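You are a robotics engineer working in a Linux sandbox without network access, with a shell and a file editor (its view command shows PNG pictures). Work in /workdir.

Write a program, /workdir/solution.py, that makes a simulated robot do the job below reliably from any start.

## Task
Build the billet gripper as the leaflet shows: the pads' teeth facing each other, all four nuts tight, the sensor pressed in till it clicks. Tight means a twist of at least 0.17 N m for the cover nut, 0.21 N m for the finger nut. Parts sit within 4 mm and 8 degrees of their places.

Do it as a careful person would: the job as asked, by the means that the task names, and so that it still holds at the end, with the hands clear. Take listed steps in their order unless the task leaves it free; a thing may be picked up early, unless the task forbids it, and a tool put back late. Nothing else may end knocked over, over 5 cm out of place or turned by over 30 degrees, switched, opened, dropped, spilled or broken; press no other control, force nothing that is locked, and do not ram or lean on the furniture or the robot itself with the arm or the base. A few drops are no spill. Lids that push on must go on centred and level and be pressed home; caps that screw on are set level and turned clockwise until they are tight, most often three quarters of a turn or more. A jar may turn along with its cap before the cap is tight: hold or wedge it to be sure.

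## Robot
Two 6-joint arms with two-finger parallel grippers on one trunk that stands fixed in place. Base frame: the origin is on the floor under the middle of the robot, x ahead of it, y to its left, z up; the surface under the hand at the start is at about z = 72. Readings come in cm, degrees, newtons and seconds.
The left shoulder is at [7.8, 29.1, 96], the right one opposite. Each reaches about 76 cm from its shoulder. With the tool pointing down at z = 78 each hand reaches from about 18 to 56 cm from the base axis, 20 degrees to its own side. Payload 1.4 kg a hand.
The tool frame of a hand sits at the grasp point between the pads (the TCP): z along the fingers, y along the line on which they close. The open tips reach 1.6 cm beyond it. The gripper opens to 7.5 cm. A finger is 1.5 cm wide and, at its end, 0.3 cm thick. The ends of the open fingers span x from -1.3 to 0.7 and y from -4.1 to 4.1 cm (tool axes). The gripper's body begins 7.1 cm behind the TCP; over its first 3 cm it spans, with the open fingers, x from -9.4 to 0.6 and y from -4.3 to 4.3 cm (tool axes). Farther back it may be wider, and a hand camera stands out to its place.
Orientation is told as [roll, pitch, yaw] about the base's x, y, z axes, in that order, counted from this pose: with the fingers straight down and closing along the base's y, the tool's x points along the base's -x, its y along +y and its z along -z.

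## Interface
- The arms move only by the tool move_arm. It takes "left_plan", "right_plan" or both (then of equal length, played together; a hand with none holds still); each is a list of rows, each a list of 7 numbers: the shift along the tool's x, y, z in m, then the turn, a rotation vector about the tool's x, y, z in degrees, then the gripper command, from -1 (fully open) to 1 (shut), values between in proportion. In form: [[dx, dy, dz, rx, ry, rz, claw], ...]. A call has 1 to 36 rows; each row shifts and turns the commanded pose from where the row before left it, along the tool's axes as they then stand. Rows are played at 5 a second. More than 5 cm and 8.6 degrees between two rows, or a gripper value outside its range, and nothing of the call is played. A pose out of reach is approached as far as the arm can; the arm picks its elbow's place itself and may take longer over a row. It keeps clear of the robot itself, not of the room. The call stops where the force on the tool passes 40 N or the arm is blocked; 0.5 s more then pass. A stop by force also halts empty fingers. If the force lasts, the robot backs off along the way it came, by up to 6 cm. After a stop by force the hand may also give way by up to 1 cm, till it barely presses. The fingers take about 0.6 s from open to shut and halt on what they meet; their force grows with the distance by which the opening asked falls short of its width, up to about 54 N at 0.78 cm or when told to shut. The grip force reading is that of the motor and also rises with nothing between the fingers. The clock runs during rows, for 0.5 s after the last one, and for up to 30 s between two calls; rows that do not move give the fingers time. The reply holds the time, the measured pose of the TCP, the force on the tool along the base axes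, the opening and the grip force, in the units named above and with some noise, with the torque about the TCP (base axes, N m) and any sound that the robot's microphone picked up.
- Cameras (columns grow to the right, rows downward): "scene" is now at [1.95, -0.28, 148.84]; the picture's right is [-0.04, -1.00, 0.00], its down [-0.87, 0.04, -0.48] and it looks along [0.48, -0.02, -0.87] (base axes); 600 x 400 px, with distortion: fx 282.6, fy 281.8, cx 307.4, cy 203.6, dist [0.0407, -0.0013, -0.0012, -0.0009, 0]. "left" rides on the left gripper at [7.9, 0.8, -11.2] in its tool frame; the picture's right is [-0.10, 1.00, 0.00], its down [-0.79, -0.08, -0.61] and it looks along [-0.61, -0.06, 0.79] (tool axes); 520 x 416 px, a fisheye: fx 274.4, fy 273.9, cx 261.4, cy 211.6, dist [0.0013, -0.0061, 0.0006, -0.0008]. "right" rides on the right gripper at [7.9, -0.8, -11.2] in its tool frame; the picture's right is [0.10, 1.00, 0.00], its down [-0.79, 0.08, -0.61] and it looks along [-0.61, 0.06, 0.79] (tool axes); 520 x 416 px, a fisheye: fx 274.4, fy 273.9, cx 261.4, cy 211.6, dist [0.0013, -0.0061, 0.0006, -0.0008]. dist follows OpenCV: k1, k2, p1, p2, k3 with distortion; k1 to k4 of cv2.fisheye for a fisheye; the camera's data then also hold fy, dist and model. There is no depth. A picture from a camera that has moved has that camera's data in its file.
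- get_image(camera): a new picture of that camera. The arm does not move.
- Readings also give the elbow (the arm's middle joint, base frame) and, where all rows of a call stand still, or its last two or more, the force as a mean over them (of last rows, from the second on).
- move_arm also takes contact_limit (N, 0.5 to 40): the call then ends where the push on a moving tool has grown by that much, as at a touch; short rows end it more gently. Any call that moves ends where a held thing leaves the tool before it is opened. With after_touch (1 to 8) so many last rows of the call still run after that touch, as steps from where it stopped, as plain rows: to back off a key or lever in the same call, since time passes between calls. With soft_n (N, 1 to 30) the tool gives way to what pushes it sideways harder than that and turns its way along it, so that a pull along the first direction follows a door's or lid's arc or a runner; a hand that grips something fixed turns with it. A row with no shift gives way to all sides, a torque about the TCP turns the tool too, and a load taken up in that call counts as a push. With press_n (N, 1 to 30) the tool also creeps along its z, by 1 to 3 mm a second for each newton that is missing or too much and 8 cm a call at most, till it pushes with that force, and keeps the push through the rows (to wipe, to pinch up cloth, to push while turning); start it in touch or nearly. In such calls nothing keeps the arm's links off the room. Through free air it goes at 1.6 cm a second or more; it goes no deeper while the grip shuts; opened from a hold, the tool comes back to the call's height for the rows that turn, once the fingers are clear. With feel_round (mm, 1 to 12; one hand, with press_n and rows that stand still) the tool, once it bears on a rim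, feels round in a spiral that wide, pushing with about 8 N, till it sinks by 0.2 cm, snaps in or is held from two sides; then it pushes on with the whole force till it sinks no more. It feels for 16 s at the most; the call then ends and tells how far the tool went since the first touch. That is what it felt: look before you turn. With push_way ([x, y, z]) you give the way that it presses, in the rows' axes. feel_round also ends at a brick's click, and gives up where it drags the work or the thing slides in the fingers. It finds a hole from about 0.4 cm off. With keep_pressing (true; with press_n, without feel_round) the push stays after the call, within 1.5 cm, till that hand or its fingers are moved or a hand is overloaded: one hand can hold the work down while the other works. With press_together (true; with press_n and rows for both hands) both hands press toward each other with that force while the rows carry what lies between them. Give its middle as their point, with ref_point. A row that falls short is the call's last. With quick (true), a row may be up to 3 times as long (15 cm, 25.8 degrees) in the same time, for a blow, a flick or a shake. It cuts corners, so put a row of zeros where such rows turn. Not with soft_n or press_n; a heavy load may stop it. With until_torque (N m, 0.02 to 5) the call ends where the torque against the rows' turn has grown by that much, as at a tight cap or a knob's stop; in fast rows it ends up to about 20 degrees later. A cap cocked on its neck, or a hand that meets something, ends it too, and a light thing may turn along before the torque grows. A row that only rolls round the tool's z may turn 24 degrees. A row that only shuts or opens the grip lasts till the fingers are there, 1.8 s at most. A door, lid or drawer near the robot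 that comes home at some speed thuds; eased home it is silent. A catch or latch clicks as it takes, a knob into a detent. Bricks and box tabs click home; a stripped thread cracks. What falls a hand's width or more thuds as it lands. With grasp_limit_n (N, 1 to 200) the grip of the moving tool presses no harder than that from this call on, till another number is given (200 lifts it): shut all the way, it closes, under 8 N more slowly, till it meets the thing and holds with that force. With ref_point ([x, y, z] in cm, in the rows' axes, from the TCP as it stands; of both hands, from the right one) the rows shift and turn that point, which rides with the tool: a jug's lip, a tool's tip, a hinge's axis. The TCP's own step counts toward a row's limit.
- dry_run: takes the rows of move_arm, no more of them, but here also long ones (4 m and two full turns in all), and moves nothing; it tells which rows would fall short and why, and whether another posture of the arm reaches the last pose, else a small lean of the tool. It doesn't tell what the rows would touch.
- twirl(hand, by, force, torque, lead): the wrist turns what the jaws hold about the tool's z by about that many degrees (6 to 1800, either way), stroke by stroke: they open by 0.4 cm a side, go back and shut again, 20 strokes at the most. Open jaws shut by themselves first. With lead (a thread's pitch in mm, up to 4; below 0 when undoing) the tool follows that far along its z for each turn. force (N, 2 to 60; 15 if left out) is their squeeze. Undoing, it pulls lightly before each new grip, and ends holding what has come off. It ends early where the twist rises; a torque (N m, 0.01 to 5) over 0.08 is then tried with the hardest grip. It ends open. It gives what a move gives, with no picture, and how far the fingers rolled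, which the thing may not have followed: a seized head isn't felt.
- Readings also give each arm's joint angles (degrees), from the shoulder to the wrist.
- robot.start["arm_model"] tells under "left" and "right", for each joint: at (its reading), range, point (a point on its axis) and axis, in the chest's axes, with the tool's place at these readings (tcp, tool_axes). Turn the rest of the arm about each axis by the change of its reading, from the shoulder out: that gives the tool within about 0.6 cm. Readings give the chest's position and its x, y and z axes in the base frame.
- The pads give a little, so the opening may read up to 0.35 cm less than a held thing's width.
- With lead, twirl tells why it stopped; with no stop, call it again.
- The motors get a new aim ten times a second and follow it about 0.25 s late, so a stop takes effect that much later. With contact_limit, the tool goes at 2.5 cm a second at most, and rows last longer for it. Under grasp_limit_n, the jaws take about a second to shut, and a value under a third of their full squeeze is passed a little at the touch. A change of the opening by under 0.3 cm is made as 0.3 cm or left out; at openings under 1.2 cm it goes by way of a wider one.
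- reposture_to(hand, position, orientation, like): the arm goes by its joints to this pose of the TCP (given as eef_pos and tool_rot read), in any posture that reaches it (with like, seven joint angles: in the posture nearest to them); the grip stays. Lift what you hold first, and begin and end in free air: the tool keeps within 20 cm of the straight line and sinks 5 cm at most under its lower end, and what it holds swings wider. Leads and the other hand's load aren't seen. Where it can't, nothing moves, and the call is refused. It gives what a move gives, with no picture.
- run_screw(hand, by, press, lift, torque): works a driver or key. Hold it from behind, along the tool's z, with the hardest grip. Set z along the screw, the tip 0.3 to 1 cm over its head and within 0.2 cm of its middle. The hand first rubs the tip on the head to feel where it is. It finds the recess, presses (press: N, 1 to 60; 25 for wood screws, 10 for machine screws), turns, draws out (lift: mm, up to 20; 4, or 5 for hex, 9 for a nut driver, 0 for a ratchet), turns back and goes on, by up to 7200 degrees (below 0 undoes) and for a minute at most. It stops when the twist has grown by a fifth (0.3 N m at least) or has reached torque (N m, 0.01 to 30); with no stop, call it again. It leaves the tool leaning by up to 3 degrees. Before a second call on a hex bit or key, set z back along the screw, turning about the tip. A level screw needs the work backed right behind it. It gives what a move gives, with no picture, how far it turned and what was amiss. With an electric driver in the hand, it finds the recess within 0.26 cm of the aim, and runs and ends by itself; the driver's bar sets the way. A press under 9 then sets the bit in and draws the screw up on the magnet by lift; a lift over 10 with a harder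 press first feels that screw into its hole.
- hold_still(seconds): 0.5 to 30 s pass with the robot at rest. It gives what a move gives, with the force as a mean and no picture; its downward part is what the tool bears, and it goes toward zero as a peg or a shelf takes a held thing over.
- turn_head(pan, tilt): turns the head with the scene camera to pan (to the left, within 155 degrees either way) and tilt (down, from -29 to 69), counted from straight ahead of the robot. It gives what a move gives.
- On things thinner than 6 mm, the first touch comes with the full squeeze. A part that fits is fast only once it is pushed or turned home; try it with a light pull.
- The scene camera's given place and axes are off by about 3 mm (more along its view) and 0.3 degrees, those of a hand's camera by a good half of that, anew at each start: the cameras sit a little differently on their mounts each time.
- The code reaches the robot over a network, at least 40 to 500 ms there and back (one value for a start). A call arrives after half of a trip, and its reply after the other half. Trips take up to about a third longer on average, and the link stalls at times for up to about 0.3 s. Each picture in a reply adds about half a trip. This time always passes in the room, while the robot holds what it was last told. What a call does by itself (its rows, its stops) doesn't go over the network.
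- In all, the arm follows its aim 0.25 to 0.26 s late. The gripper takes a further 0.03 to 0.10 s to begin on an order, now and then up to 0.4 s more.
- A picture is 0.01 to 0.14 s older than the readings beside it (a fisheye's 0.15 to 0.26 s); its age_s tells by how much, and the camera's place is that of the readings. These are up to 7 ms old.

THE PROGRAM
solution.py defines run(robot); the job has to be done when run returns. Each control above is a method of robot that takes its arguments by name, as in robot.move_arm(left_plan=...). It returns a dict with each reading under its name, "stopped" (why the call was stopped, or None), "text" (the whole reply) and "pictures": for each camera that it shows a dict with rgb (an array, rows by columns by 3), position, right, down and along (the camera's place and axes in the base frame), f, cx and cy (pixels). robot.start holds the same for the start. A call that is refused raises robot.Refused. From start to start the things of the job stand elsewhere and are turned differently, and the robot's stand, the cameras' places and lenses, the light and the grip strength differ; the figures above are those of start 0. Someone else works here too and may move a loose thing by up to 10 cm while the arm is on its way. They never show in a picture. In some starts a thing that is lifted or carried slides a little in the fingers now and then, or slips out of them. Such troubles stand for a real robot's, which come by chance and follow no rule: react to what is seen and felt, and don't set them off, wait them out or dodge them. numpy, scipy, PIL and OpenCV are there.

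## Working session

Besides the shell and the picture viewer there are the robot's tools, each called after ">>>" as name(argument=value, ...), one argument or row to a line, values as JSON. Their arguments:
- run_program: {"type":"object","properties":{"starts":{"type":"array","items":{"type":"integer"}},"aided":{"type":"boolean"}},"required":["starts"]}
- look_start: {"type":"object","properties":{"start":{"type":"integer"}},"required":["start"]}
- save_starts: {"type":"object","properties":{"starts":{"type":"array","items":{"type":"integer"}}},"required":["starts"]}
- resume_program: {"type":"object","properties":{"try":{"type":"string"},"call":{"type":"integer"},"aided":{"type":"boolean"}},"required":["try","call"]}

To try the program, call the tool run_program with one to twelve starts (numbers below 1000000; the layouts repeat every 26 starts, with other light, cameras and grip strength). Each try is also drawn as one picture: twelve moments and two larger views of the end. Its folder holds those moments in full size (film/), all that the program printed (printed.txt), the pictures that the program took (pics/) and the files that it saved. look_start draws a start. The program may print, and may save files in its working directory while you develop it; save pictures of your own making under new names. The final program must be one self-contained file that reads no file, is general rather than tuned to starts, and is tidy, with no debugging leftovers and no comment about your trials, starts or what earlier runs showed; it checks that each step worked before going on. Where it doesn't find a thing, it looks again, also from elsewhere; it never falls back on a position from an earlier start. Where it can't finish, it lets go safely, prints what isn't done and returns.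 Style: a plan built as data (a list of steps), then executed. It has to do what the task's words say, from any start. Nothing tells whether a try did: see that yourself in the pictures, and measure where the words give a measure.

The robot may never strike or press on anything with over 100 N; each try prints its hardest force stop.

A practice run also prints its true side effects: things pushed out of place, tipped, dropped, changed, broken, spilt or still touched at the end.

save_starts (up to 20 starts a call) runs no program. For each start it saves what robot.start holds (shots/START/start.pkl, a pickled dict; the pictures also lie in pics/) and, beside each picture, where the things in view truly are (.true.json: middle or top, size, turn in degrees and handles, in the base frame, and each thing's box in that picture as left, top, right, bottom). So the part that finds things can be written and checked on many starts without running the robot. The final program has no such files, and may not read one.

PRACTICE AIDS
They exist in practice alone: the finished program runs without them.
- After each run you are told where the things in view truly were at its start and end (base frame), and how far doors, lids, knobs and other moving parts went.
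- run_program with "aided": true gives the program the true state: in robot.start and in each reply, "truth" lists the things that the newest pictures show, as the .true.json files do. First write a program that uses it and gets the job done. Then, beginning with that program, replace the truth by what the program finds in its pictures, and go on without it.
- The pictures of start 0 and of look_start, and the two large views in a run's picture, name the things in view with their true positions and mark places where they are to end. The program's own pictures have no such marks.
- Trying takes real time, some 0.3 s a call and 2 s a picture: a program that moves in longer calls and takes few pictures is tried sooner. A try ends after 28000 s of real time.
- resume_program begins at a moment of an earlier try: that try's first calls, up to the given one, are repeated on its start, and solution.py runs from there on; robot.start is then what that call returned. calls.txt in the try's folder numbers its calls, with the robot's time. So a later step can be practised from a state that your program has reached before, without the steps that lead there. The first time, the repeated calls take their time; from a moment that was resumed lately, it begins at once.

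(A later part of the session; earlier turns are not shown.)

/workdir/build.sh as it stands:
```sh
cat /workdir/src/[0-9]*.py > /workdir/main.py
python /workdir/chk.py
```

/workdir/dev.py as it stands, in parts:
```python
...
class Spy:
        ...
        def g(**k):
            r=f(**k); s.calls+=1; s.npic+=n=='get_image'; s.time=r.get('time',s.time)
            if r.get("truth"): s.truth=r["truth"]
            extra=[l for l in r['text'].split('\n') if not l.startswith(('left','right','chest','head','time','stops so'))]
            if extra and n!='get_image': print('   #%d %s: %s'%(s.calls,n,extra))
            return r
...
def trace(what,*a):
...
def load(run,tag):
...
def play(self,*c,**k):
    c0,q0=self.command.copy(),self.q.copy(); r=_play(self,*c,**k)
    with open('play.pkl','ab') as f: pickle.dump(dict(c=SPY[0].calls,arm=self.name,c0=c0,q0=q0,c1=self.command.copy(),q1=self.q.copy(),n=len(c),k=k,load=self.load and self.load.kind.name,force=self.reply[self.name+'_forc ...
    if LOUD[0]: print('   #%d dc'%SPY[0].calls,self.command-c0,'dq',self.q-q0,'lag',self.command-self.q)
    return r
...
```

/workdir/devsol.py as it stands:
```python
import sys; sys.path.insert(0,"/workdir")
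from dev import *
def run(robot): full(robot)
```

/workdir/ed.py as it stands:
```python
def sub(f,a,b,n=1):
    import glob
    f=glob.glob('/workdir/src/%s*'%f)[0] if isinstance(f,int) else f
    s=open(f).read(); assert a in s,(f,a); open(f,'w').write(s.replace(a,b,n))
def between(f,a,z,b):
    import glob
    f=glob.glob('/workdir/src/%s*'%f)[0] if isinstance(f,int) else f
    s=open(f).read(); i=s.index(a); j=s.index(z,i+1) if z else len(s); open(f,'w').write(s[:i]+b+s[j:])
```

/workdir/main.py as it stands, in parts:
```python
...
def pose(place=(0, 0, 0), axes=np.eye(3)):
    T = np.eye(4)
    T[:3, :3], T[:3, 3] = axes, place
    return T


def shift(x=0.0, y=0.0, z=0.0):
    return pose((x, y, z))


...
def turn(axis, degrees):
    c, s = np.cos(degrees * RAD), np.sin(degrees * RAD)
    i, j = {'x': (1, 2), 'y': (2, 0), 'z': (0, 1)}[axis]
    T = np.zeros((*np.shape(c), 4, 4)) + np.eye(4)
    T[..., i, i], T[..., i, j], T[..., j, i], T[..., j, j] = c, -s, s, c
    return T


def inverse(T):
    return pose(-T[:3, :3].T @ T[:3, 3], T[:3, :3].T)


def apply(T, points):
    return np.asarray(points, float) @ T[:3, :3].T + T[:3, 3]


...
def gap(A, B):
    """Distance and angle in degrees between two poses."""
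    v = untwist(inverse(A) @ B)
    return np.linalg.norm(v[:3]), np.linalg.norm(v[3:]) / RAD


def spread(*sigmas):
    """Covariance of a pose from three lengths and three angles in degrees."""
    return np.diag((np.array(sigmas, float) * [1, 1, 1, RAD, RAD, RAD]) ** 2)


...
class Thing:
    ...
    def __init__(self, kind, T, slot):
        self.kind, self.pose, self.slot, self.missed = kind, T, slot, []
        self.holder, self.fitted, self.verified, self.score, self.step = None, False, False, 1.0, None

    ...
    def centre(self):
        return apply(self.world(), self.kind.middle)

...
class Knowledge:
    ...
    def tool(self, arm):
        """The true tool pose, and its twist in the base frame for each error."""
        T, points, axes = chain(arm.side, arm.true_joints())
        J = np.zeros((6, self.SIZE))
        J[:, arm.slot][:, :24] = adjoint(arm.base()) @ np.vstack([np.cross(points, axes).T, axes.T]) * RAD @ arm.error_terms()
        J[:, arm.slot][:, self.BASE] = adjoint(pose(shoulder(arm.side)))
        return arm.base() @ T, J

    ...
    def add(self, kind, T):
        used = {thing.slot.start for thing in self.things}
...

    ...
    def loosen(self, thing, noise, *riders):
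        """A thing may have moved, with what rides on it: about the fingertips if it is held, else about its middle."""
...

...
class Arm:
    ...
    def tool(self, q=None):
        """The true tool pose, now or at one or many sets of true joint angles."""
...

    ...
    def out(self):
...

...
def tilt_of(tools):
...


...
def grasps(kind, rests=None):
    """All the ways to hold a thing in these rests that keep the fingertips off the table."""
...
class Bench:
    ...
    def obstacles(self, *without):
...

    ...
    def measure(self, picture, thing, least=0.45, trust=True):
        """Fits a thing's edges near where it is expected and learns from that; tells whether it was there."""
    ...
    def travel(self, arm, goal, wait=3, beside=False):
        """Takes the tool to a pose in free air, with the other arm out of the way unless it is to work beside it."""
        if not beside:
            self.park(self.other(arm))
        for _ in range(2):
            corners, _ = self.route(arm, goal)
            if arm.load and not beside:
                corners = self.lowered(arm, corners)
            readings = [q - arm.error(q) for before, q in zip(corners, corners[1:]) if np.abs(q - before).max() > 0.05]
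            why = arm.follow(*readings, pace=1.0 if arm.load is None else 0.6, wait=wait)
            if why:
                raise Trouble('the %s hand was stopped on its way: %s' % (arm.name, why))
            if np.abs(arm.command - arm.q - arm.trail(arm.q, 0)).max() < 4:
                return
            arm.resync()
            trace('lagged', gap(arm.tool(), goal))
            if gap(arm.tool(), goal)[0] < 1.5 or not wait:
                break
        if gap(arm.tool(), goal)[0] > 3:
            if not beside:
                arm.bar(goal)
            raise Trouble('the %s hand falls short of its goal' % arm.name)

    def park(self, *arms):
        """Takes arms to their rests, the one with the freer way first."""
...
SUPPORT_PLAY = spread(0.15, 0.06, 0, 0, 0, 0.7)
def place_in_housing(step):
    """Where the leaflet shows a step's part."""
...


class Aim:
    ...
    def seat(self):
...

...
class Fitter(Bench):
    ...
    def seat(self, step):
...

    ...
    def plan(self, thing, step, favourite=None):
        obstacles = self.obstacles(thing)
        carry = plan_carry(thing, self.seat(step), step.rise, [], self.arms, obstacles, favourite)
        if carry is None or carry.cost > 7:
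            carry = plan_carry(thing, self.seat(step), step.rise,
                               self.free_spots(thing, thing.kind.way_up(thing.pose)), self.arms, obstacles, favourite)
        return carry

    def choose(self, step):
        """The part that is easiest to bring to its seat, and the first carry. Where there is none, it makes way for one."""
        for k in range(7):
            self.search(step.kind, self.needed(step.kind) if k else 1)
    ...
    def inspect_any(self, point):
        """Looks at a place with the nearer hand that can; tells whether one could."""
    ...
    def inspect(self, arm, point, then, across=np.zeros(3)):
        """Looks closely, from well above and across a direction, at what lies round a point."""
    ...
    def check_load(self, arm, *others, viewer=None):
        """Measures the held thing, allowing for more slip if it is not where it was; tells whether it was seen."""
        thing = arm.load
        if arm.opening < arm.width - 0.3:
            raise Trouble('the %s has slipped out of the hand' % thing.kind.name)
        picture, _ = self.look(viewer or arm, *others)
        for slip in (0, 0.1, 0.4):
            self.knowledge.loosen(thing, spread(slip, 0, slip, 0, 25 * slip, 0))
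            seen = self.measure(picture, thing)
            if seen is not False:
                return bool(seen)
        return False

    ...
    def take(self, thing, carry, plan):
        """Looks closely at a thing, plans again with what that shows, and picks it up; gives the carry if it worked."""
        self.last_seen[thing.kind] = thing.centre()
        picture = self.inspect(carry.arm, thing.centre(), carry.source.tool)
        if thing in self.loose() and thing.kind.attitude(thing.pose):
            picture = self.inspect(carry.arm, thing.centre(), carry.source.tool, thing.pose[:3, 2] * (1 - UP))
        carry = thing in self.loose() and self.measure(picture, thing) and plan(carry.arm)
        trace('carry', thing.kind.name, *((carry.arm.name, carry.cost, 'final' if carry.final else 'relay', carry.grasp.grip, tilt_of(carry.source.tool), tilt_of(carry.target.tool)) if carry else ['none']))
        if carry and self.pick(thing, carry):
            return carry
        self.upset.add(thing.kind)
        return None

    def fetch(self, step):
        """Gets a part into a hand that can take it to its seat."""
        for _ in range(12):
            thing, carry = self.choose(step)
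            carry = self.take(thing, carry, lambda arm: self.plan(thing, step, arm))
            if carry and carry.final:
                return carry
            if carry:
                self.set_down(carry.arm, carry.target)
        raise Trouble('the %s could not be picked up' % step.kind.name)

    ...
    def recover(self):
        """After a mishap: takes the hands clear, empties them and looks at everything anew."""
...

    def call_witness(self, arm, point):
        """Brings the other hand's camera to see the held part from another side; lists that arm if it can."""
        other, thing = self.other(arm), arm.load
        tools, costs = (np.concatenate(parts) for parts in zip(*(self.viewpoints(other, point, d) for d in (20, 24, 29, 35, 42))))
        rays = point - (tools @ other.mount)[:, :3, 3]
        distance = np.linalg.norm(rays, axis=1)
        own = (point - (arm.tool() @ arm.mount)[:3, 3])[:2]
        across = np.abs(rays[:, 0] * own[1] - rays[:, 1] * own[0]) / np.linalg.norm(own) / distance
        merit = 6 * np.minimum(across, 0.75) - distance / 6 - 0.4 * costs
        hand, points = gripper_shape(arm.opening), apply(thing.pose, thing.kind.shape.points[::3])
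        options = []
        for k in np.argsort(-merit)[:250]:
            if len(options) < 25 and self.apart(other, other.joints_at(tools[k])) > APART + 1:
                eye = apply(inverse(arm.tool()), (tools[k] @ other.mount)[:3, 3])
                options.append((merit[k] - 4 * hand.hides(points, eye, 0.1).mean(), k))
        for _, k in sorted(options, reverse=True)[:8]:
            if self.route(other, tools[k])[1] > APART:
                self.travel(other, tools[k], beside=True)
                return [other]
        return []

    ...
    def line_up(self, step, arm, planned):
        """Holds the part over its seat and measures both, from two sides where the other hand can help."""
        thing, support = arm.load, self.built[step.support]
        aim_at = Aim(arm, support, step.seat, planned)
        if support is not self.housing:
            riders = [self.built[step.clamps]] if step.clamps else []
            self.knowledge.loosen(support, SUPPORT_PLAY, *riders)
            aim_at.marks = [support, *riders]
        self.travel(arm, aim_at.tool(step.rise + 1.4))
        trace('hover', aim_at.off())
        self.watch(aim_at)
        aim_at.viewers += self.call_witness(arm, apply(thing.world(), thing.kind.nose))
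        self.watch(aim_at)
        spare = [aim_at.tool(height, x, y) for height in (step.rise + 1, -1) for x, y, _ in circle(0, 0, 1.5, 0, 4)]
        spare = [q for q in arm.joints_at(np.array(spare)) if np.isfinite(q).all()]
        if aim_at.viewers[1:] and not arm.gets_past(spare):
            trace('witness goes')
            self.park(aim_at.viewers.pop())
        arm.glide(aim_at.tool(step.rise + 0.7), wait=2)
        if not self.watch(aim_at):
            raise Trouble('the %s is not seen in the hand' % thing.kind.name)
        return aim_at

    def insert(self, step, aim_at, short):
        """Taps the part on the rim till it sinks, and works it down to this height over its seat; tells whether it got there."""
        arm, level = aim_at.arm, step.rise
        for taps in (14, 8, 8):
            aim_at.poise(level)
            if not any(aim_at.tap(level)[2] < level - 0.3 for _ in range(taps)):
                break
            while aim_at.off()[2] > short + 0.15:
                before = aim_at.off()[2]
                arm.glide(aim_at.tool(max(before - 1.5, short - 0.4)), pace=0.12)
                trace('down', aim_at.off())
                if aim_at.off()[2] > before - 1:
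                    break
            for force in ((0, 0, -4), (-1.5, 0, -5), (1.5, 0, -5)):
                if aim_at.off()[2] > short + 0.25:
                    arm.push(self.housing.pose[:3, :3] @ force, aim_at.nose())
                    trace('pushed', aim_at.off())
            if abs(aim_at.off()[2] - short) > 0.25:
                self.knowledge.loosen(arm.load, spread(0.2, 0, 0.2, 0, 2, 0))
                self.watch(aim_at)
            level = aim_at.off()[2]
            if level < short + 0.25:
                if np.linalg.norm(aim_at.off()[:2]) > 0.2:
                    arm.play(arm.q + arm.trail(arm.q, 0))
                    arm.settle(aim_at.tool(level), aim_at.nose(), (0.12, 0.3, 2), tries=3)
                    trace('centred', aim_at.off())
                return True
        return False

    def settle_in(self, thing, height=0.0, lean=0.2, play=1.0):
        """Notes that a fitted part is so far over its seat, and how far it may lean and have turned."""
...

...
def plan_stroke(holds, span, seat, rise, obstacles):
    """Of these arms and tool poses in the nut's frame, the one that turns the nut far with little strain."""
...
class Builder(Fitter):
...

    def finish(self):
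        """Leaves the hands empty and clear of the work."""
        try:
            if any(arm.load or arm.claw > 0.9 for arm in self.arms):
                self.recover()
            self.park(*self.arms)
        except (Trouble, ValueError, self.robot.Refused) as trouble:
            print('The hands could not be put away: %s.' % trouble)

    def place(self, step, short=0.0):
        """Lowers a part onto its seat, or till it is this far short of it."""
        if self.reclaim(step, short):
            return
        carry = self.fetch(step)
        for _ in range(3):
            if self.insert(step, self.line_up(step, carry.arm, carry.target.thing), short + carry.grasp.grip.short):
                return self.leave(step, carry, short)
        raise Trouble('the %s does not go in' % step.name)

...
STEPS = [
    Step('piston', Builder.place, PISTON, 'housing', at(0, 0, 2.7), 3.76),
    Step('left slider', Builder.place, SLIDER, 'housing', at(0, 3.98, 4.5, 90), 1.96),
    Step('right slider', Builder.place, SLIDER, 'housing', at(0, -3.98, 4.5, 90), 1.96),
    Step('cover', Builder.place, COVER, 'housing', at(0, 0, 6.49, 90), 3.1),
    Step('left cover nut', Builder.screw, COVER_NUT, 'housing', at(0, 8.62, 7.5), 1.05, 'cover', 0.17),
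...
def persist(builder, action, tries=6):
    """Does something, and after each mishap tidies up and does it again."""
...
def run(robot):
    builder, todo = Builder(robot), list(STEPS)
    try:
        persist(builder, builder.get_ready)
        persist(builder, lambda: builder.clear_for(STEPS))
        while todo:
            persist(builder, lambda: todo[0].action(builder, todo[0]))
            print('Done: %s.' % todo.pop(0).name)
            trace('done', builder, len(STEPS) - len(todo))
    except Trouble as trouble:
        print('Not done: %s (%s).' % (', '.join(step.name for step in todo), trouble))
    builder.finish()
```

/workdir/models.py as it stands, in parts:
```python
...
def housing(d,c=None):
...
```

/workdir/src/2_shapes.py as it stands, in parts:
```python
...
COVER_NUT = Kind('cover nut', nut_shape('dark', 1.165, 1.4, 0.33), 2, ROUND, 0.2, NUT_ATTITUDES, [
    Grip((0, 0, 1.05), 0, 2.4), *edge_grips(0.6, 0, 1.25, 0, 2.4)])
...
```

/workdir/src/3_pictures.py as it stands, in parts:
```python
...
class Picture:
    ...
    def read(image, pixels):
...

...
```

```bash
cd /workdir && cat > e1.py <<'E'
from ed import *
sub(6,"""            if gap(arm.tool(), goal)[0] < 1.5 or not wait:
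""","""            if gap(arm.tool(), goal)[0] < (1.5 if wait else 3):
""")
sub(4,"""        self.kind, self.pose, self.slot, self.missed = kind, T, slot, []
""","""        self.kind, self.pose, self.slot, self.missed, self.failures = kind, T, slot, [], 0
""")
sub(7,"""        \"\"\"Looks closely at a thing, plans again with what that shows, and picks it up; gives the carry if it worked.\"\"\"
        self.last_seen[thing.kind] = thing.centre()
        picture = self.inspect(carry.arm, thing.centre(), carry.source.tool)
""","""        \"\"\"Looks closely at a thing, from another side after each failure, plans again with what that shows,
        and picks it up; gives the carry if it worked.\"\"\"
        self.last_seen[thing.kind] = thing.centre()
        across = turn('z', 70 * thing.failures)[0, :3] * (thing.failures > 1)
        picture = self.inspect(carry.arm, thing.centre(), carry.source.tool, across)
""")
sub(7,"""            return carry
        self.upset.add(thing.kind)
        return None
""","""            return carry
        thing.failures += 1
        self.upset.add(thing.kind)
        return None
""")
sub(7,"""        for slip in (0, 0.1, 0.4):
            self.knowledge.loosen(thing, spread(slip, 0, slip, 0, 25 * slip, 0))
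            seen = self.measure(picture, thing)
""","""        for slip, least in ((0, 0.55), (0.1, 0.5), (0.4, 0.45)):
            self.knowledge.loosen(thing, spread(slip, 0, slip, 0, 25 * slip, 0))
            seen = self.measure(picture, thing, least if picture.arm is arm else 0.45)
""")
sub(7,"""        \"\"\"Gets a part into a hand that can take it to its seat.\"\"\"
""","""        \"\"\"Gets a part into a hand that can take it to its seat.\"\"\"
        self.check_support(step)
""")
sub(7,"""    def call_witness(self, arm, point):
""","""    def movables(self, step):
        \"\"\"The fitted parts under a step's seat that have some play.\"\"\"
        return [] if step.support == 'housing' else [self.built[name] for name in (step.support, step.clamps) if name]

    def check_support(self, step):
        \"\"\"Measures from above where these parts stand now, since the held part will hide them.\"\"\"
        things = self.movables(step)
        if things:
            self.knowledge.loosen(things[0], SUPPORT_PLAY, *things[1:])
            picture = self.inspect_any(apply(self.seat(step), step.kind.nose))
            for thing in things if picture else ():
                self.measure(picture, thing)
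            trace('support', bool(picture), (inverse(self.housing.pose) @ things[0].pose - place_in_housing(things[0].step))[:3, 3], np.sqrt(np.diag(self.knowledge.doubt)[things[0].slot])[:3])

    def call_witness(self, arm, point):
""")
sub(7,"""        if support is not self.housing:
            riders = [self.built[step.clamps]] if step.clamps else []
            self.knowledge.loosen(support, SUPPORT_PLAY, *riders)
            aim_at.marks = [support, *riders]
""","""        aim_at.marks = self.movables(step)
        if aim_at.marks:
            self.knowledge.loosen(support, SUPPORT_PLAY / 9, *aim_at.marks[1:])
""")
sub(7,"for taps in (14, 8, 8):","for taps in (14, 16, 8):")
between(8,"    def finish(self):","    def place(self",'''    def finish(self):
        """Leaves the hands empty and clear of the work."""
        if any(arm.load or arm.claw > 0.9 for arm in self.arms):
            self.recover()
        self.park(*self.arms)

''')
sub(9,"""    builder.finish()
""","""    try:
        persist(builder, builder.finish, 3)
    except Trouble as trouble:
        print('The hands could not be put away (%s).' % trouble)
""")
E
python e1.py; sh build.sh; cat mksol.py; sed -i 's/for t in b.knowledge.things: t.missed=getattr(t,.missed.,\[\])/for t in b.knowledge.things: t.missed=getattr(t,"missed",[]); t.failures=getattr(t,"failures",0)/' dev.py; grep -n failures dev.py
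cat > t41.py <<'E'
from dev import *
import glob
main.trace=lambda *a:None
for run in sorted(glob.glob('runs/07[02]_*')):
    b=load(run[5:],'8'); out=[]
    for step in (STEPS[4],STEPS[5],STEPS[8],STEPS[9]):
        b=load(run[5:],'4' if step.kind is COVER_NUT else '8')
        holds=[(arm,shift(z=0.1)@g.held) for arm in b.arms for g in grasps(step.kind) if g.grip is step.kind.grips[0] and -11<tilt_of(g.held)<56]
        try:
            s=plan_stroke(holds,step.kind.grips[0].width,lambda:b.seat(step),2.5,b.obstacles()); out.append('%s t%.0f %3d c%.1f'%(s.arm.name[0],tilt_of(s.held),s.headings[0]-s.headings[-1],s.costs.max()))
        except Trouble: out.append('NONE')
    print(run[5:],b.housing.pose[:2,3],' | '.join(out))
E
python t41.py
```

```text
import re,ast
s=open('main.py').read()
s=s.replace("def trace(*what):\n    pass\n\n\n","")
s='\n'.join(l for l in s.split('\n') if not re.match(r"\s*trace\(",l))
assert 'trace' not in s; ast.parse(s)
open('final.py','w').write(s); print(len(s.split('\n')),'lines; longest',max(map(len,s.split('\n'))))
68:    for t in b.knowledge.things: t.missed=getattr(t,"missed",[]); t.failures=getattr(t,"failures",0)
070_start42 [ 52.9  -32.92] r t30 120 c1.4 | r t-5 235 c1.4 | r t20  65 c1.4 | r t10  60 c0.3
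070_start50 [50.94  4.01] l t10 215 c1.3 | r t20 155 c1.9 | l t25  35 c0.3 | l t35  50 c1.3
070_start51 [49.22 -8.26] r t40 100 c1.5 | r t-5 175 c1.2 | l t30  65 c1.5 | r t0 230 c1.0
070_start52 [50.91 -0.99] l t10 185 c2.0 | r t10 220 c1.5 | l t35  60 c1.2 | r t25  55 c0.9
070_start53 [50.84  3.95] l t5 225 c1.3 | r t20 150 c1.9 | l t40  60 c1.2 | r t35  50 c1.1
070_start54 [50.84  8.97] l t0 230 c1.1 | l t30 125 c1.4 | l t30  60 c0.6 | l t35  40 c0.9
070_start55 [55.93  4.04] l t20 140 c1.5 | r t35 105 c1.4 | l t25  55 c1.1 | l t45  45 c1.5
070_start56 [55.78 -6.05] l t45 105 c2.0 | r t25 135 c1.5 | r t40  40 c1.3 | r t25  55 c1.1
070_start57 [55.75 14.  ] l t10 215 c1.4 | l t35 115 c1.5 | l t15  50 c0.6 | l t35  50 c0.7
070_start68 [ 52.97 -33.  ] r t30 120 c1.4 | r t-5 235 c1.4 | r t30  70 c1.3 | r t20  60 c0.5
072_start58 [50.74  8.95] l t0 230 c1.4 | l t30 130 c1.5 | l t5 225 c0.9 | l t10 170 c2.4
072_start61 [55.79  4.13] l t25 130 c1.3 | r t35 105 c1.3 | l t40  45 c1.0 | r t40  45 c1.5
072_start69 [50.8   8.95] l t0 230 c1.3 | l t30 125 c1.4 | l t25  50 c0.4 | l t25  45 c0.5
072_start70 [60.86 -0.95] l t45 105 c1.9 | r t45 100 c1.9 | l t45  25 c1.4 | r t45  85 c2.0
072_start71 [50.74 13.94] l t0 230 c1.2 | l t20 155 c2.0 | l t25  55 c0.3 | l t25  50 c0.4
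072_start72 [51.07  4.06] l t5 225 c1.1 | r t30 125 c1.4 | l t25  50 c0.4 | l t35  50 c1.4
```

```bash
cd /workdir && cat > t41.py <<'E'
from dev import *
import glob,re
main.trace=lambda *a:None
for run in sorted(glob.glob('runs/07[02]_*')):
    out=[]; L=open(run+'/log.txt').read()
    for k in (4,5,8,9):
        b=load(run[5:],str(k)); step=STEPS[k]; b.settle_in(b.built[step.clamps],0,2)
        holds=[(arm,shift(z=0.1)@g.held) for arm in b.arms for g in grasps(step.kind) if g.grip is step.kind.grips[0] and -11<tilt_of(g.held)<56]
        try:
            s=plan_stroke(holds,step.kind.grips[0].width,lambda:b.seat(step),2.5,b.obstacles()); out.append('%s t%2.0f %3d c%.1f'%(s.arm.name[0],tilt_of(s.held),s.headings[0]-s.headings[-1],s.costs.max()))
        except Trouble: out.append('NONE')
    print(run[5:],b.housing.pose[:2,3].round(),' | '.join(out),'  WAS',[(a[0],int(float(t)),int(x)-int(y)) for a,t,x,y in re.findall(r'stroke (left|right) (\S+) (\S+) (\S+)',L)][:4])
E
python t41.py
```

```text
070_start42 [ 53. -33.] r t30 120 c1.4 | r t-5 235 c1.4 | r t10 170 c1.9 | r t 0 230 c1.2   WAS [('r', 30, 120), ('r', -5, 235), ('r', 10, 170), ('r', 0, 230)]
070_start50 [51.  4.] l t10 215 c1.3 | r t20 155 c1.9 | l t25 155 c1.9 | r t30 115 c1.4   WAS [('l', 10, 215), ('r', 20, 155), ('l', 25, 155), ('r', 30, 115)]
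070_start51 [49. -8.] r t40 100 c1.5 | r t-5 175 c1.2 | r t30 130 c1.5 | r t 0 230 c1.0   WAS [('r', 40, 100), ('r', -5, 235), ('r', 30, 135), ('r', 0, 230)]
070_start52 [51. -1.] l t10 185 c2.0 | r t10 220 c1.5 | l t30 125 c1.5 | r t25 135 c1.4   WAS [('l', 10, 180), ('r', 10, 210), ('l', 30, 125), ('r', 25, 135)]
070_start53 [51.  4.] l t 5 225 c1.3 | r t20 150 c1.9 | l t10 170 c2.0 | l t35 115 c1.4   WAS [('l', 5, 225), ('r', 20, 150), ('l', 10, 170), ('l', 35, 115)]
070_start54 [51.  9.] l t 0 230 c1.1 | l t30 125 c1.4 | l t 5 230 c1.4 | l t10 170 c2.5   WAS [('l', 0, 230), ('l', 30, 130), ('l', 5, 230), ('l', 10, 170)]
070_start55 [56.  4.] l t20 140 c1.5 | r t35 105 c1.4 | l t30 120 c1.5 | l t40 105 c2.0   WAS [('l', 20, 140), ('r', 35, 105), ('l', 30, 120), ('l', 40, 105)]
070_start56 [56. -6.] l t45 105 c2.0 | r t25 145 c1.9 | r t40  90 c1.4 | r t30 115 c1.4   WAS [('l', 45, 105), ('r', 25, 135), ('r', 40, 90), ('r', 30, 115)]
070_start57 [56. 14.] l t10 215 c1.4 | l t40 125 c2.0 | l t15 165 c1.9 | l t30 125 c1.4   WAS [('l', 10, 215), ('l', 40, 125), ('l', 15, 165), ('l', 30, 125)]
070_start68 [ 53. -33.] r t30 120 c1.4 | r t-5 235 c1.4 | r t10 180 c2.0 | r t 0 230 c1.2   WAS [('r', 30, 120), ('r', -5, 235), ('r', 10, 170), ('r', 0, 230)]
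072_start58 [51.  9.] l t 0 230 c1.4 | l t30 130 c1.5 | l t 5 225 c0.9 | l t10 170 c2.4   WAS [('l', 0, 230), ('l', 30, 130), ('l', 5, 225), ('l', 10, 170)]
072_start61 [56.  4.] l t25 130 c1.3 | r t35 105 c1.3 | l t35 115 c1.5 | l t45 100 c1.9   WAS [('l', 30, 135), ('r', 35, 105), ('l', 35, 115), ('r', 45, 105)]
072_start69 [51.  9.] l t 0 230 c1.3 | l t30 125 c1.4 | l t 5 225 c1.1 | l t15 160 c2.0   WAS [('l', 0, 230), ('l', 30, 125), ('l', 5, 225), ('l', 20, 150)]
072_start70 [61. -1.] l t45 105 c1.9 | r t45 100 c1.9 | l t45  75 c1.4 | r t45  85 c2.0   WAS [('l', 45, 105), ('r', 45, 100), ('l', 40, 75), ('r', 50, 85)]
072_start71 [51. 14.] l t 0 230 c1.2 | l t20 155 c2.0 | l t 5 225 c0.9 | l t10 190 c1.5   WAS [('l', 0, 230), ('l', 20, 155), ('l', 5, 225), ('l', 10, 185)]
072_start72 [51.  4.] l t 5 225 c1.1 | r t30 125 c1.4 | l t15 165 c1.5 | l t35 115 c1.4   WAS [('l', 5, 225), ('r', 30, 130), ('l', 15, 165), ('l', 35, 115)]
```

```bash
cd /workdir && cp -r src src_074 && cp devsol.py solution.py
```

```text
(no output)
```

>>> run_program(
  starts=[61,70,58,73,74,75,76,77,78,79],
  aided=true,
)

```text
start 61: the program ran to its end; ended at 1730 s after 941 calls; force stops 0; side effects: bg finger0 is still touched; picture: runs/074_start61/film.png
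truly, at the start (base frame, cm): wedge piston middle [46.3, 12.5, 75.4], turned -45.0 degrees; cover plate middle [50.4, 42.4, 72.5], turned 39.0 degrees; jaw slider middle [67.0, 10.4, 74.8], turned -88.0 degrees; gripper finger middle [65.9, 37.6, 72.8], turned 170.0 degrees; toothed pad middle [40.6, -12.5, 72.8], turned 139.0 degrees; jaw slider middle [67.2, -2.3, 74.8], turned -53.0 degrees; gripper finger middle [43.9, 22.7, 72.8], turned 33.0 degrees; toothed pad middle [36.6, -0.6, 72.8], turned -25.0 degrees; cover nut middle [37.4, -26.8, 72.7], turned -143.0 degrees; finger nut middle [45.6, -3.6, 72.7], turned 130.0 degrees; cover nut middle [40.5, 9.0, 72.7], turned -101.0 degrees; finger nut middle [58.4, -22.6, 72.7], turned 84.0 degrees; jaw sensor middle [50.6, -20.2, 72.8], turned 29.0 degrees; short billet middle [44.8, -52.5, 73.6], turned -87.0 degrees; short billet middle [44.8, -61.0, 73.6], turned -94.0 degrees; short billet middle [57.8, -52.5, 73.6], turned 88.0 degrees
truly, at the end (base frame, cm): wedge piston middle [55.8, 4.0, 78.2], turned -50.0 degrees; cover plate middle [55.7, 4.1, 79.1], turned -90.0 degrees; jaw slider middle [55.8, 0.2, 79.4], turned -90.0 degrees; gripper finger middle [20.5, -51.7, 100.4], turned -145.0 degrees; toothed pad middle [40.6, -12.5, 72.8], turned 139.0 degrees; jaw slider middle [55.8, 8.0, 79.4], turned -89.0 degrees; gripper finger middle [51.8, 8.0, 80.3], turned -89.0 degrees; toothed pad middle [36.6, -0.6, 72.8], turned -25.0 degrees; cover nut middle [55.8, -4.6, 80.3], turned -126.0 degrees; finger nut middle [45.6, -3.6, 72.7], turned 130.0 degrees; cover nut middle [55.8, 12.6, 80.3], turned -81.0 degrees; finger nut middle [58.4, -22.6, 72.7], turned 84.0 degrees; jaw sensor middle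 [51.3, -20.3, 72.8], turned 66.0 degrees; short billet middle [44.8, -52.5, 73.6], turned -87.0 degrees; short billet middle [44.8, -61.0, 73.6], turned -94.0 degrees; short billet middle [57.8, -52.5, 73.6], turned 88.0 degrees
Trouble: the left hand was stopped: stopped in row 7 (left hand): the held thing left the tool; the commanded 
Trouble: a straight move is out of reach.
Trouble: the right hand was stopped on its way: stopped in row 9 (right hand): the held thing left the tool; t
Trouble: a straight move is out of reach.
Trouble: there is no place for the finger.
Trouble: there is no place for the finger.
Trouble: there is no place for the finger.
Not done: right finger, left finger nut, right finger nut, left pad, right pad, sensor (gave up after 6 tries)
OFF: right finger [ 0.1  7.9 -0.1]; left finger nut [-10.1 -11.7  -9.1]; right finger nut [-10.1  -3.7  -9.1]; left pad [-11.4  -8.3  -8.1]; right pad [-11.4  -1.1  -8.1]; sensor [ -0.3 -16.2  -5.9] | cpu 172 real 1214 MB 254

start 70: the program ran to its end; ended at 2452 s after 1477 calls; force stops 0; side effects: none; picture: runs/074_start70/film.png
truly, at the start (base frame, cm): wedge piston middle [46.8, 6.6, 75.4], turned -66.0 degrees; cover plate middle [53.6, 30.9, 72.5], turned 45.0 degrees; jaw slider middle [50.4, -28.5, 74.8], turned -124.0 degrees; gripper finger middle [42.2, -3.1, 72.8], turned -48.0 degrees; toothed pad middle [49.0, -19.0, 72.8], turned 64.0 degrees; jaw slider middle [39.7, -36.6, 74.8], turned 18.0 degrees; gripper finger middle [40.5, 13.6, 72.8], turned 172.0 degrees; toothed pad middle [63.3, -39.5, 72.8], turned 107.0 degrees; cover nut middle [48.0, -37.0, 72.7], turned 65.0 degrees; finger nut middle [53.6, -2.3, 72.7], turned 55.0 degrees; cover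 nut middle [70.2, -12.4, 72.7], turned -66.0 degrees; finger nut middle [38.8, -20.8, 72.7], turned -69.0 degrees; jaw sensor middle [45.0, -12.7, 72.8], turned 107.0 degrees; short billet middle [49.8, -57.5, 73.6], turned -87.0 degrees; short billet middle [49.8, -66.0, 73.6], turned -94.0 degrees; short billet middle [62.8, -57.5, 73.6], turned 88.0 degrees
truly, at the end (base frame, cm): wedge piston middle [60.8, -1.0, 78.2], turned -67.0 degrees; cover plate middle [60.8, -1.1, 79.1], turned 90.0 degrees; jaw slider middle [60.8, 3.1, 79.4], turned -91.0 degrees; gripper finger middle [56.8, -5.0, 80.4], turned -90.0 degrees; toothed pad middle [53.1, -4.6, 80.9], turned 88.0 degrees; gripper finger middle [56.8, 3.1, 80.4], turned -90.0 degrees; toothed pad middle [53.2, 2.7, 80.9], turned -91.0 degrees; cover nut middle [60.8, -9.6, 80.3], turned 84.0 degrees; finger nut middle [60.7, 3.1, 81.9], turned 101.0 degrees; cover nut middle [60.8, 7.6, 80.3], turned -66.0 degrees; finger nut middle [60.7, -5.0, 81.9], turned -69.0 degrees; jaw sensor middle [56.7, -9.2, 78.8], turned 104.0 degrees; short billet middle [49.8, -57.5, 73.6], turned -87.0 degrees; short billet middle [49.8, -66.0, 73.6], turned -94.0 degrees

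OFF: left slider [0.  0.2 0.1]; left finger [-0.   0.2  0. ]; left finger nut [-0.1  0.2  0.1]; left pad [0.1 0.2 0. ] | cpu 145 real 1533 MB 372

start 58: the program ran to its end; ended at 2588 s after 1132 calls; force stops 0; side effects: none; picture: runs/074_start58/film.png
truly, at the start (base frame, cm): wedge piston middle [29.7, 28.1, 75.4], turned -68.0 degrees; cover plate middle [55.7, 34.0, 72.5], turned 0.0 degrees; jaw slider middle [64.3, 2.8, 74.8], turned 179.0 degrees; gripper finger middle [37.4, 46.5, 72.8], turned -103.0 degrees; toothed pad middle [57.2, -10.6, 72.8], turned 14.0 degrees; jaw slider middle [38.2, -23.3, 74.8], turned 104.0 degrees; gripper finger middle [40.0, 21.6, 72.8], turned 168.0 degrees; toothed pad middle [53.9, -17.3, 72.8], turned 80.0 degrees; cover nut middle [38.8, -13.4, 72.7], turned -64.0 degrees; finger nut middle [29.0, 16.9, 72.7], turned -70.0 degrees; cover nut middle [60.7, -26.9, 72.7], turned 1.0 degrees; finger nut middle [35.4, -5.3, 72.7], turned -33.0 degrees; jaw sensor middle [75.6, -15.6, 72.8], turned -17.0 degrees; short billet middle [39.8, -47.5, 73.6], turned -87.0 degrees; short billet middle [39.8, -56.0, 73.6], turned -94.0 degrees; short billet middle [52.8, -47.5, 73.6], turned 88.0 degrees
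truly, at the end (base frame, cm): wedge piston middle [50.8, 9.0, 78.2], turned -58.0 degrees; cover plate middle [50.7, 9.0, 79.1], turned -90.0 degrees; gripper finger middle [46.8, 13.0, 80.4], turned -91.0 degrees; toothed pad middle [43.1, 5.3, 80.9], turned 90.0 degrees; jaw slider middle [50.8, 12.9, 79.4], turned 89.0 degrees; gripper finger middle [46.8, 5.0, 80.4], turned -89.0 degrees; toothed pad middle [43.1, 12.6, 80.9], turned -91.0 degrees; cover nut middle [50.8, 17.6, 80.3], turned 10.0 degrees; finger nut middle [50.7, 5.2, 81.9], turned -34.0 degrees; cover nut middle [50.8, 0.4, 80.3], turned 32.0 degrees; finger nut middle [50.7, 12.9, 81.9], turned 9.0 degrees; jaw sensor middle [46.7, 0.8, 78.8], turned -47.0 degrees; short billet middle [39.8, -56.0, 73.6], turned -94.0 degrees; short billet middle [39.8, -47.5, 73.6], turned -87.0 degrees; short billet middle [52.8, -56.0, 73.6], turned -92.0 degrees; short billet middle [52.8, -47.5, 73.6], turned 88.0 degrees
Trouble: a straight move is out of reach.
OFF: right slider [0.1 7.9 0.1] | cpu 223 real 1634 MB 388

start 73: the program ran to its end; ended at 2479 s after 1375 calls; force stops 0; side effects: none; picture: runs/074_start73/film.png
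truly, at the start (base frame, cm): wedge piston middle [36.2, -14.4, 75.4], turned -163.0 degrees; cover plate middle [65.1, 25.3, 72.5], turned 160.0 degrees; jaw slider middle [37.6, -21.1, 74.8], turned 156.0 degrees; gripper finger middle [42.6, 33.3, 72.8], turned 88.0 degrees; toothed pad middle [56.1, -37.9, 72.8], turned 58.0 degrees; jaw slider middle [45.6, 1.4, 74.8], turned 69.0 degrees; gripper finger middle [40.7, 18.8, 72.8], turned 132.0 degrees; toothed pad middle [44.9, -22.3, 72.8], turned -151.0 degrees; cover nut middle [54.6, -28.0, 72.7], turned -144.0 degrees; finger nut middle [43.3, -35.1, 72.7], turned 137.0 degrees; cover nut middle [45.4, -8.7, 72.7], turned -66.0 degrees; finger nut middle [38.7, -3.5, 72.7], turned -74.0 degrees; jaw sensor middle [46.4, -42.4, 72.8], turned -163.0 degrees
truly, at the end (base frame, cm): wedge piston middle [55.9, -1.0, 78.2], turned -163.0 degrees; cover plate middle [55.9, -1.0, 79.1], turned 90.0 degrees; gripper finger middle [51.8, -5.0, 80.4], turned -90.0 degrees; toothed pad middle [48.1, 2.5, 80.9], turned -91.0 degrees; jaw slider middle [55.8, 2.8, 79.4], turned 90.0 degrees; gripper finger middle [51.9, 2.9, 80.4], turned -90.0 degrees; toothed pad middle [48.1, -4.5, 80.9], turned 89.0 degrees; cover nut middle [55.8, -9.6, 80.3], turned -120.0 degrees; finger nut middle [55.7, -5.0, 81.9], turned 175.0 degrees; cover nut middle [55.8, 7.6, 80.3], turned -45.0 degrees; finger nut middle [55.7, 2.8, 81.9], turned -61.0 degrees; jaw sensor middle [51.7, -9.2, 78.8], turned 107.0 degrees; short billet middle [44.8, -57.5, 73.6], turned -87.0 degrees; short billet middle [44.8, -66.0, 73.6], turned -94.0 degrees; short billet middle [57.8, -57.5, 73.6], turned 88.0 degrees
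Trouble: the right hand was stopped: stopped in row 7 (right hand): the held thing left the tool; the commande
Trouble: the right hand was stopped: stopped in row 7 (right hand): the held thing left the tool; the commande
Trouble: the right hand was stopped on its way: stopped in row 13 (right hand): the held thing left the tool; 
OFF: left slider [-0.1 -0.2  0.1]; left finger nut [-0.2 -0.2  0.1]; right finger nut [-0.2 -0.   0.1] | cpu 253 real 1669 MB 388

start 74: the program ran to its end; ended at 2078 s after 1087 calls; force stops 0; side effects: none; picture: runs/074_start74/film.png
truly, at the start (base frame, cm): wedge piston middle [33.2, 22.3, 75.4], turned -24.0 degrees; cover plate middle [56.3, 38.8, 72.5], turned 71.0 degrees; jaw slider middle [41.7, -4.7, 74.8], turned -55.0 degrees; gripper finger middle [36.4, 11.8, 72.8], turned 59.0 degrees; toothed pad middle [59.6, -27.5, 72.8], turned 89.0 degrees; jaw slider middle [31.4, -28.5, 74.8], turned 169.0 degrees; gripper finger middle [56.9, 24.6, 72.8], turned 88.0 degrees; toothed pad middle [40.8, -20.8, 72.8], turned 175.0 degrees; cover nut middle [58.7, -10.7, 72.7], turned 144.0 degrees; finger nut middle [33.2, -17.0, 72.7], turned -111.0 degrees; cover nut middle [27.7, 4.6, 72.7], turned 96.0 degrees; finger nut middle [34.1, 1.5, 72.7], turned 41.0 degrees; jaw sensor middle [48.1, -8.1, 72.8], turned 17.0 degrees; short billet middle [39.8, -47.5, 73.6], turned -87.0 degrees; short billet middle [39.8, -56.0, 73.6], turned -94.0 degrees; short billet middle [52.8, -47.5, 73.6], turned 88.0 degrees
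truly, at the end (base frame, cm): wedge piston middle [50.7, 9.1, 78.2], turned -39.0 degrees; cover plate middle [50.7, 9.1, 79.1], turned -90.0 degrees; jaw slider middle [50.7, 13.1, 79.4], turned -90.0 degrees; gripper finger middle [46.8, 13.1, 80.4], turned -90.0 degrees; toothed pad middle [43.1, 12.7, 80.9], turned -91.0 degrees; jaw slider middle [50.7, 5.0, 79.4], turned 90.0 degrees; gripper finger middle [46.8, 4.9, 80.4], turned -90.0 degrees; toothed pad middle [43.1, 5.4, 80.9], turned 89.0 degrees; cover nut middle [50.8, 0.4, 80.3], turned 162.0 degrees; finger nut middle [50.7, 5.0, 81.9], turned -65.0 degrees; cover nut middle [50.8, 17.6, 80.3], turned -175.0 degrees; finger nut middle [50.7, 13.1, 81.9], turned 97.0 degrees; jaw sensor middle [46.7, 0.8, 78.8], turned 107.0 degrees; short billet middle [39.8, -56.0, 73.6], turned -94.0 degrees; short billet middle [39.8, -47.5, 73.6], turned -87.0 degrees; short billet middle [52.8, -56.0, 73.6], turned -92.0 degrees

OFF: right finger [ 0.1 -0.2  0. ] | cpu 151 real 1385 MB 383

start 75: the program ran to its end; ended at 2529 s after 1163 calls; force stops 0; side effects: none; picture: runs/074_start75/film.png
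truly, at the start (base frame, cm): wedge piston middle [61.5, 0.7, 75.4], turned 125.0 degrees; cover plate middle [55.0, 48.0, 72.5], turned 76.0 degrees; jaw slider middle [34.9, -18.6, 74.8], turned -48.0 degrees; gripper finger middle [42.4, 47.5, 72.8], turned -127.0 degrees; toothed pad middle [54.4, -18.5, 72.8], turned -29.0 degrees; jaw slider middle [58.0, -5.6, 74.8], turned 41.0 degrees; gripper finger middle [36.5, 26.7, 72.8], turned 70.0 degrees; toothed pad middle [52.7, -29.3, 72.8], turned 36.0 degrees; cover nut middle [41.4, 5.5, 72.7], turned 30.0 degrees; finger nut middle [46.3, -3.3, 72.7], turned -111.0 degrees; cover nut middle [38.9, -7.8, 72.7], turned 88.0 degrees; finger nut middle [52.1, -11.1, 72.7], turned -87.0 degrees; jaw sensor middle [41.1, -23.6, 72.8], turned 165.0 degrees; short billet middle [39.8, -42.5, 73.6], turned -87.0 degrees; short billet middle [39.8, -51.0, 73.6], turned -94.0 degrees; short billet middle [52.8, -42.5, 73.6], turned 88.0 degrees
truly, at the end (base frame, cm): wedge piston middle [50.8, 14.1, 78.2], turned 137.0 degrees; cover plate middle [50.8, 14.0, 79.1], turned -90.0 degrees; jaw slider middle [50.8, 10.2, 79.4], turned 91.0 degrees; gripper finger middle [46.8, 18.0, 80.4], turned -90.0 degrees; toothed pad middle [43.2, 10.4, 80.9], turned 89.0 degrees; jaw slider middle [50.8, 18.0, 79.4], turned 89.0 degrees; gripper finger middle [46.8, 10.1, 80.4], turned -89.0 degrees; toothed pad middle [43.1, 17.6, 80.9], turned -91.0 degrees; cover nut middle [50.8, 5.4, 80.3], turned 73.0 degrees; finger nut middle [50.7, 18.0, 81.9], turned -63.0 degrees; cover nut middle [50.8, 22.6, 80.3], turned 175.0 degrees; finger nut middle [50.7, 10.2, 81.9], turned -65.0 degrees; jaw sensor middle [46.7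, 5.8, 78.8], turned 105.0 degrees; short billet middle [39.8, -51.0, 73.6], turned -94.0 degrees; short billet middle [39.8, -42.5, 73.6], turned -87.0 degrees; short billet middle [52.8, -51.0, 73.6], turned -92.0 degrees
Trouble: the slider has slipped out of the hand.
OFF: right finger nut [-0.1  0.2  0.1] | cpu 211 real 1611 MB 382

start 76: the program ran to its end; ended at 2183 s after 1137 calls; force stops 0; side effects: none; picture: runs/074_start76/film.png
truly, at the start (base frame, cm): wedge piston middle [27.6, 32.5, 75.4], turned 8.0 degrees; cover plate middle [63.4, 28.0, 72.5], turned 72.0 degrees; jaw slider middle [31.6, 10.3, 74.8], turned 50.0 degrees; gripper finger middle [34.4, 23.7, 72.8], turned -126.0 degrees; toothed pad middle [37.7, -27.5, 72.8], turned -104.0 degrees; jaw slider middle [29.4, -0.9, 74.8], turned 97.0 degrees; gripper finger middle [47.6, 25.2, 72.8], turned 2.0 degrees; toothed pad middle [38.3, -36.8, 72.8], turned 135.0 degrees; cover nut middle [52.6, 21.6, 72.7], turned 68.0 degrees; finger nut middle [28.0, -27.5, 72.7], turned -107.0 degrees; cover nut middle [60.7, 0.4, 72.7], turned -79.0 degrees; finger nut middle [39.7, -6.9, 72.7], turned 129.0 degrees; jaw sensor middle [50.7, -15.3, 72.8], turned 82.0 degrees
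truly, at the end (base frame, cm): wedge piston middle [50.9, 4.0, 78.2], turned -77.0 degrees; cover plate middle [50.8, 4.0, 79.1], turned 90.0 degrees; jaw slider middle [50.8, 7.8, 79.4], turned 89.0 degrees; gripper finger middle [46.8, 7.9, 80.4], turned -91.0 degrees; toothed pad middle [43.1, 7.5, 80.9], turned -92.0 degrees; jaw slider middle [50.8, 0.0, 79.4], turned 90.0 degrees; gripper finger middle [46.8, -0.1, 80.4], turned -90.0 degrees; toothed pad middle [43.2, 0.4, 80.9], turned 88.0 degrees; cover nut middle [50.8, 12.6, 80.3], turned 81.0 degrees; finger nut middle [50.7, 0.0, 81.9], turned -143.0 degrees; cover nut middle [50.8, -4.6, 80.3], turned -38.0 degrees; finger nut middle [50.7, 7.8, 81.9], turned -176.0 degrees; jaw sensor middle [46.7, -4.2, 78.8], turned 107.0 degrees; short billet middle [39.8, -52.5, 73.6], turned -87.0 degrees; short billet middle [39.8, -61.0, 73.6], turned -94.0 degrees; short billet middle [52.8, -52.5, 73.6], turned 88.0 degrees

OFF: left finger nut [-0.1 -0.2  0.1] | cpu 138 real 1390 MB 369

start 77: the program ran to its end; ended at 2577 s after 1225 calls; force stops 1, the hardest at 40 N; side effects: none; picture: runs/074_start77/film.png
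truly, at the start (base frame, cm): wedge piston middle [38.6, 6.0, 75.4], turned 137.0 degrees; cover plate middle [67.2, -5.5, 72.5], turned 70.0 degrees; jaw slider middle [35.0, -32.0, 74.8], turned 30.0 degrees; gripper finger middle [63.1, 15.2, 72.8], turned 105.0 degrees; toothed pad middle [46.8, 4.3, 72.8], turned -132.0 degrees; jaw slider middle [56.0, -19.0, 74.8], turned -13.0 degrees; gripper finger middle [49.9, 18.0, 72.8], turned 114.0 degrees; toothed pad middle [17.9, -34.0, 72.8], turned 92.0 degrees; cover nut middle [17.4, -23.4, 72.7], turned 163.0 degrees; finger nut middle [43.4, -27.4, 72.7], turned 13.0 degrees; cover nut middle [30.0, -8.4, 72.7], turned 72.0 degrees; finger nut middle [35.7, -5.1, 72.7], turned 39.0 degrees; jaw sensor middle [24.9, -12.1, 72.8], turned 150.0 degrees; leaflet middle [68.7, -29.6, 85.3], turned -135.0 degrees; short billet middle [10.8, -49.7, 73.6], turned 43.0 degrees
truly, at the end (base frame, cm): wedge piston middle [49.3, -8.3, 78.2], turned 122.0 degrees; cover plate middle [49.4, -8.3, 79.1], turned 45.0 degrees; jaw slider middle [46.5, -11.1, 79.4], turned 45.0 degrees; gripper finger middle [43.7, -8.3, 80.4], turned -135.0 degrees; toothed pad middle [46.6, -0.3, 80.9], turned -137.0 degrees; jaw slider middle [52.2, -5.5, 79.4], turned 44.0 degrees; gripper finger middle [49.4, -2.7, 80.4], turned -136.0 degrees; toothed pad middle [41.4, -5.4, 80.9], turned 44.0 degrees; cover nut middle [43.3, -14.4, 80.3], turned -148.0 degrees; finger nut middle [52.1, -5.5, 81.9], turned 50.0 degrees; cover nut middle [55.4, -2.3, 80.3], turned 39.0 degrees; finger nut middle [46.5, -11.1, 81.9], turned 82.0 degrees; jaw sensor middle [40.7, -11.2, 78.8], turned 61.0 degrees; short billet middle [10.8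, -49.7, 73.6], turned 43.0 degrees; short billet middle [4.8, -55.7, 73.6], turned -137.0 degrees; short billet middle [1.6, -40.5, 73.6], turned -132.0 degrees
Trouble: the right hand was stopped: stopped in row 6 (right hand): the held thing left the tool; the commande
Trouble: the right hand does not get down to its place.
OFF:  | cpu 218 real 1632 MB 382

start 78: the program ran to its end; ended at 2724 s after 1173 calls; force stops 0; side effects: none; picture: runs/074_start78/film.png
truly, at the start (base frame, cm): wedge piston middle [43.3, 30.2, 75.4], turned 148.0 degrees; cover plate middle [57.0, 30.2, 72.5], turned -58.0 degrees; jaw slider middle [47.1, -27.3, 74.8], turned -29.0 degrees; gripper finger middle [39.0, 17.6, 72.8], turned 94.0 degrees; toothed pad middle [33.6, -4.4, 72.8], turned -162.0 degrees; jaw slider middle [72.5, -29.4, 74.8], turned -133.0 degrees; gripper finger middle [40.1, 24.7, 72.8], turned -99.0 degrees; toothed pad middle [56.7, -36.6, 72.8], turned -154.0 degrees; cover nut middle [62.9, -18.6, 72.7], turned 8.0 degrees; finger nut middle [29.8, -33.5, 72.7], turned 145.0 degrees; cover nut middle [34.5, 11.5, 72.7], turned -35.0 degrees; finger nut middle [35.8, -32.0, 72.7], turned 116.0 degrees; jaw sensor middle [28.8, -19.5, 72.8], turned -141.0 degrees
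truly, at the end (base frame, cm): wedge piston middle [50.7, -1.0, 78.2], turned 119.0 degrees; cover plate middle [50.8, -1.0, 79.1], turned -90.0 degrees; jaw slider middle [50.8, 2.8, 79.4], turned -91.0 degrees; gripper finger middle [46.8, -5.0, 80.4], turned -91.0 degrees; toothed pad middle [43.1, 2.6, 80.9], turned -92.0 degrees; gripper finger middle [46.8, 2.9, 80.4], turned -91.0 degrees; toothed pad middle [43.1, -4.6, 80.9], turned 88.0 degrees; cover nut middle [50.8, -9.6, 80.3], turned 18.0 degrees; finger nut middle [50.7, -5.0, 81.9], turned -144.0 degrees; cover nut middle [50.8, 7.6, 80.3], turned -17.0 degrees; finger nut middle [50.7, 2.8, 81.9], turned 148.0 degrees; jaw sensor middle [46.7, -9.2, 78.8], turned 101.0 degrees; short billet middle [39.8, -57.5, 73.6], turned -87.0 degrees; short billet middle [39.8, -66.0, 73.6], turned -94.0 degrees; short billet middle [52.8, -57.5, 73.6], turned 88.0 degrees; short billet middle [52.8, -66.0, 73.6], turned -92.0 degrees
Trouble: the left hand was stopped on its way: stopped in row 7 (left hand): the held thing left the tool; the
Trouble: the right hand was stopped on its way: stopped in row 21 (right hand): the held thing left the tool; 
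OFF: right slider [0.  7.8 0.1]; left finger nut [-0.1 -0.2  0.1] | cpu 143 real 1567 MB 378

start 79: the program ran to its end; ended at 2060 s after 1100 calls; force stops 0; side effects: none; picture: runs/074_start79/film.png
truly, at the start (base frame, cm): wedge piston middle [56.5, 19.2, 75.4], turned 70.0 degrees; cover plate middle [68.3, 39.0, 72.5], turned 95.0 degrees; jaw slider middle [30.3, -1.3, 74.8], turned 127.0 degrees; gripper finger middle [39.2, 33.9, 72.8], turned 96.0 degrees; toothed pad middle [57.1, -17.6, 72.8], turned 52.0 degrees; jaw slider middle [35.4, -19.6, 74.8], turned 38.0 degrees; gripper finger middle [40.9, 23.9, 72.8], turned -169.0 degrees; toothed pad middle [54.3, -27.2, 72.8], turned 115.0 degrees; cover nut middle [36.6, 4.2, 72.7], turned 148.0 degrees; finger nut middle [50.9, -14.1, 72.7], turned -34.0 degrees; cover nut middle [41.4, -24.7, 72.7], turned 177.0 degrees; finger nut middle [39.1, -4.4, 72.7], turned 12.0 degrees; jaw sensor middle [37.5, -11.1, 72.8], turned -90.0 degrees; short billet middle [39.8, -52.5, 73.6], turned -87.0 degrees; short billet middle [39.8, -61.0, 73.6], turned -94.0 degrees; short billet middle [52.8, -52.5, 73.6], turned 88.0 degrees
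truly, at the end (base frame, cm): wedge piston middle [50.8, 3.9, 78.2], turned 51.0 degrees; cover plate middle [50.8, 4.0, 79.1], turned 90.0 degrees; gripper finger middle [46.8, 0.1, 80.4], turned -91.0 degrees; toothed pad middle [43.1, 0.6, 80.9], turned 88.0 degrees; jaw slider middle [50.8, 7.9, 79.4], turned 89.0 degrees; gripper finger middle [46.8, 8.0, 80.4], turned -91.0 degrees; toothed pad middle [43.1, 7.7, 80.9], turned -92.0 degrees; cover nut middle [50.8, 12.6, 80.3], turned -168.0 degrees; finger nut middle [50.7, 0.0, 81.9], turned -12.0 degrees; cover nut middle [50.8, -4.6, 80.3], turned -157.0 degrees; finger nut middle [50.7, 7.9, 81.9], turned 34.0 degrees; jaw sensor middle [46.7, -4.2, 78.8], turned 106.0 degrees; short billet middle [39.8, -52.5, 73.6], turned -87.0 degrees; short billet middle [39.8, -61.0, 73.6], turned -94.0 degrees; short billet middle [52.8, -52.5, 73.6], turned 88.0 degrees; short billet middle [52.8, -61.0, 73.6], turned -92.0 degrees

OFF:  | cpu 166 real 1369 MB 375
```

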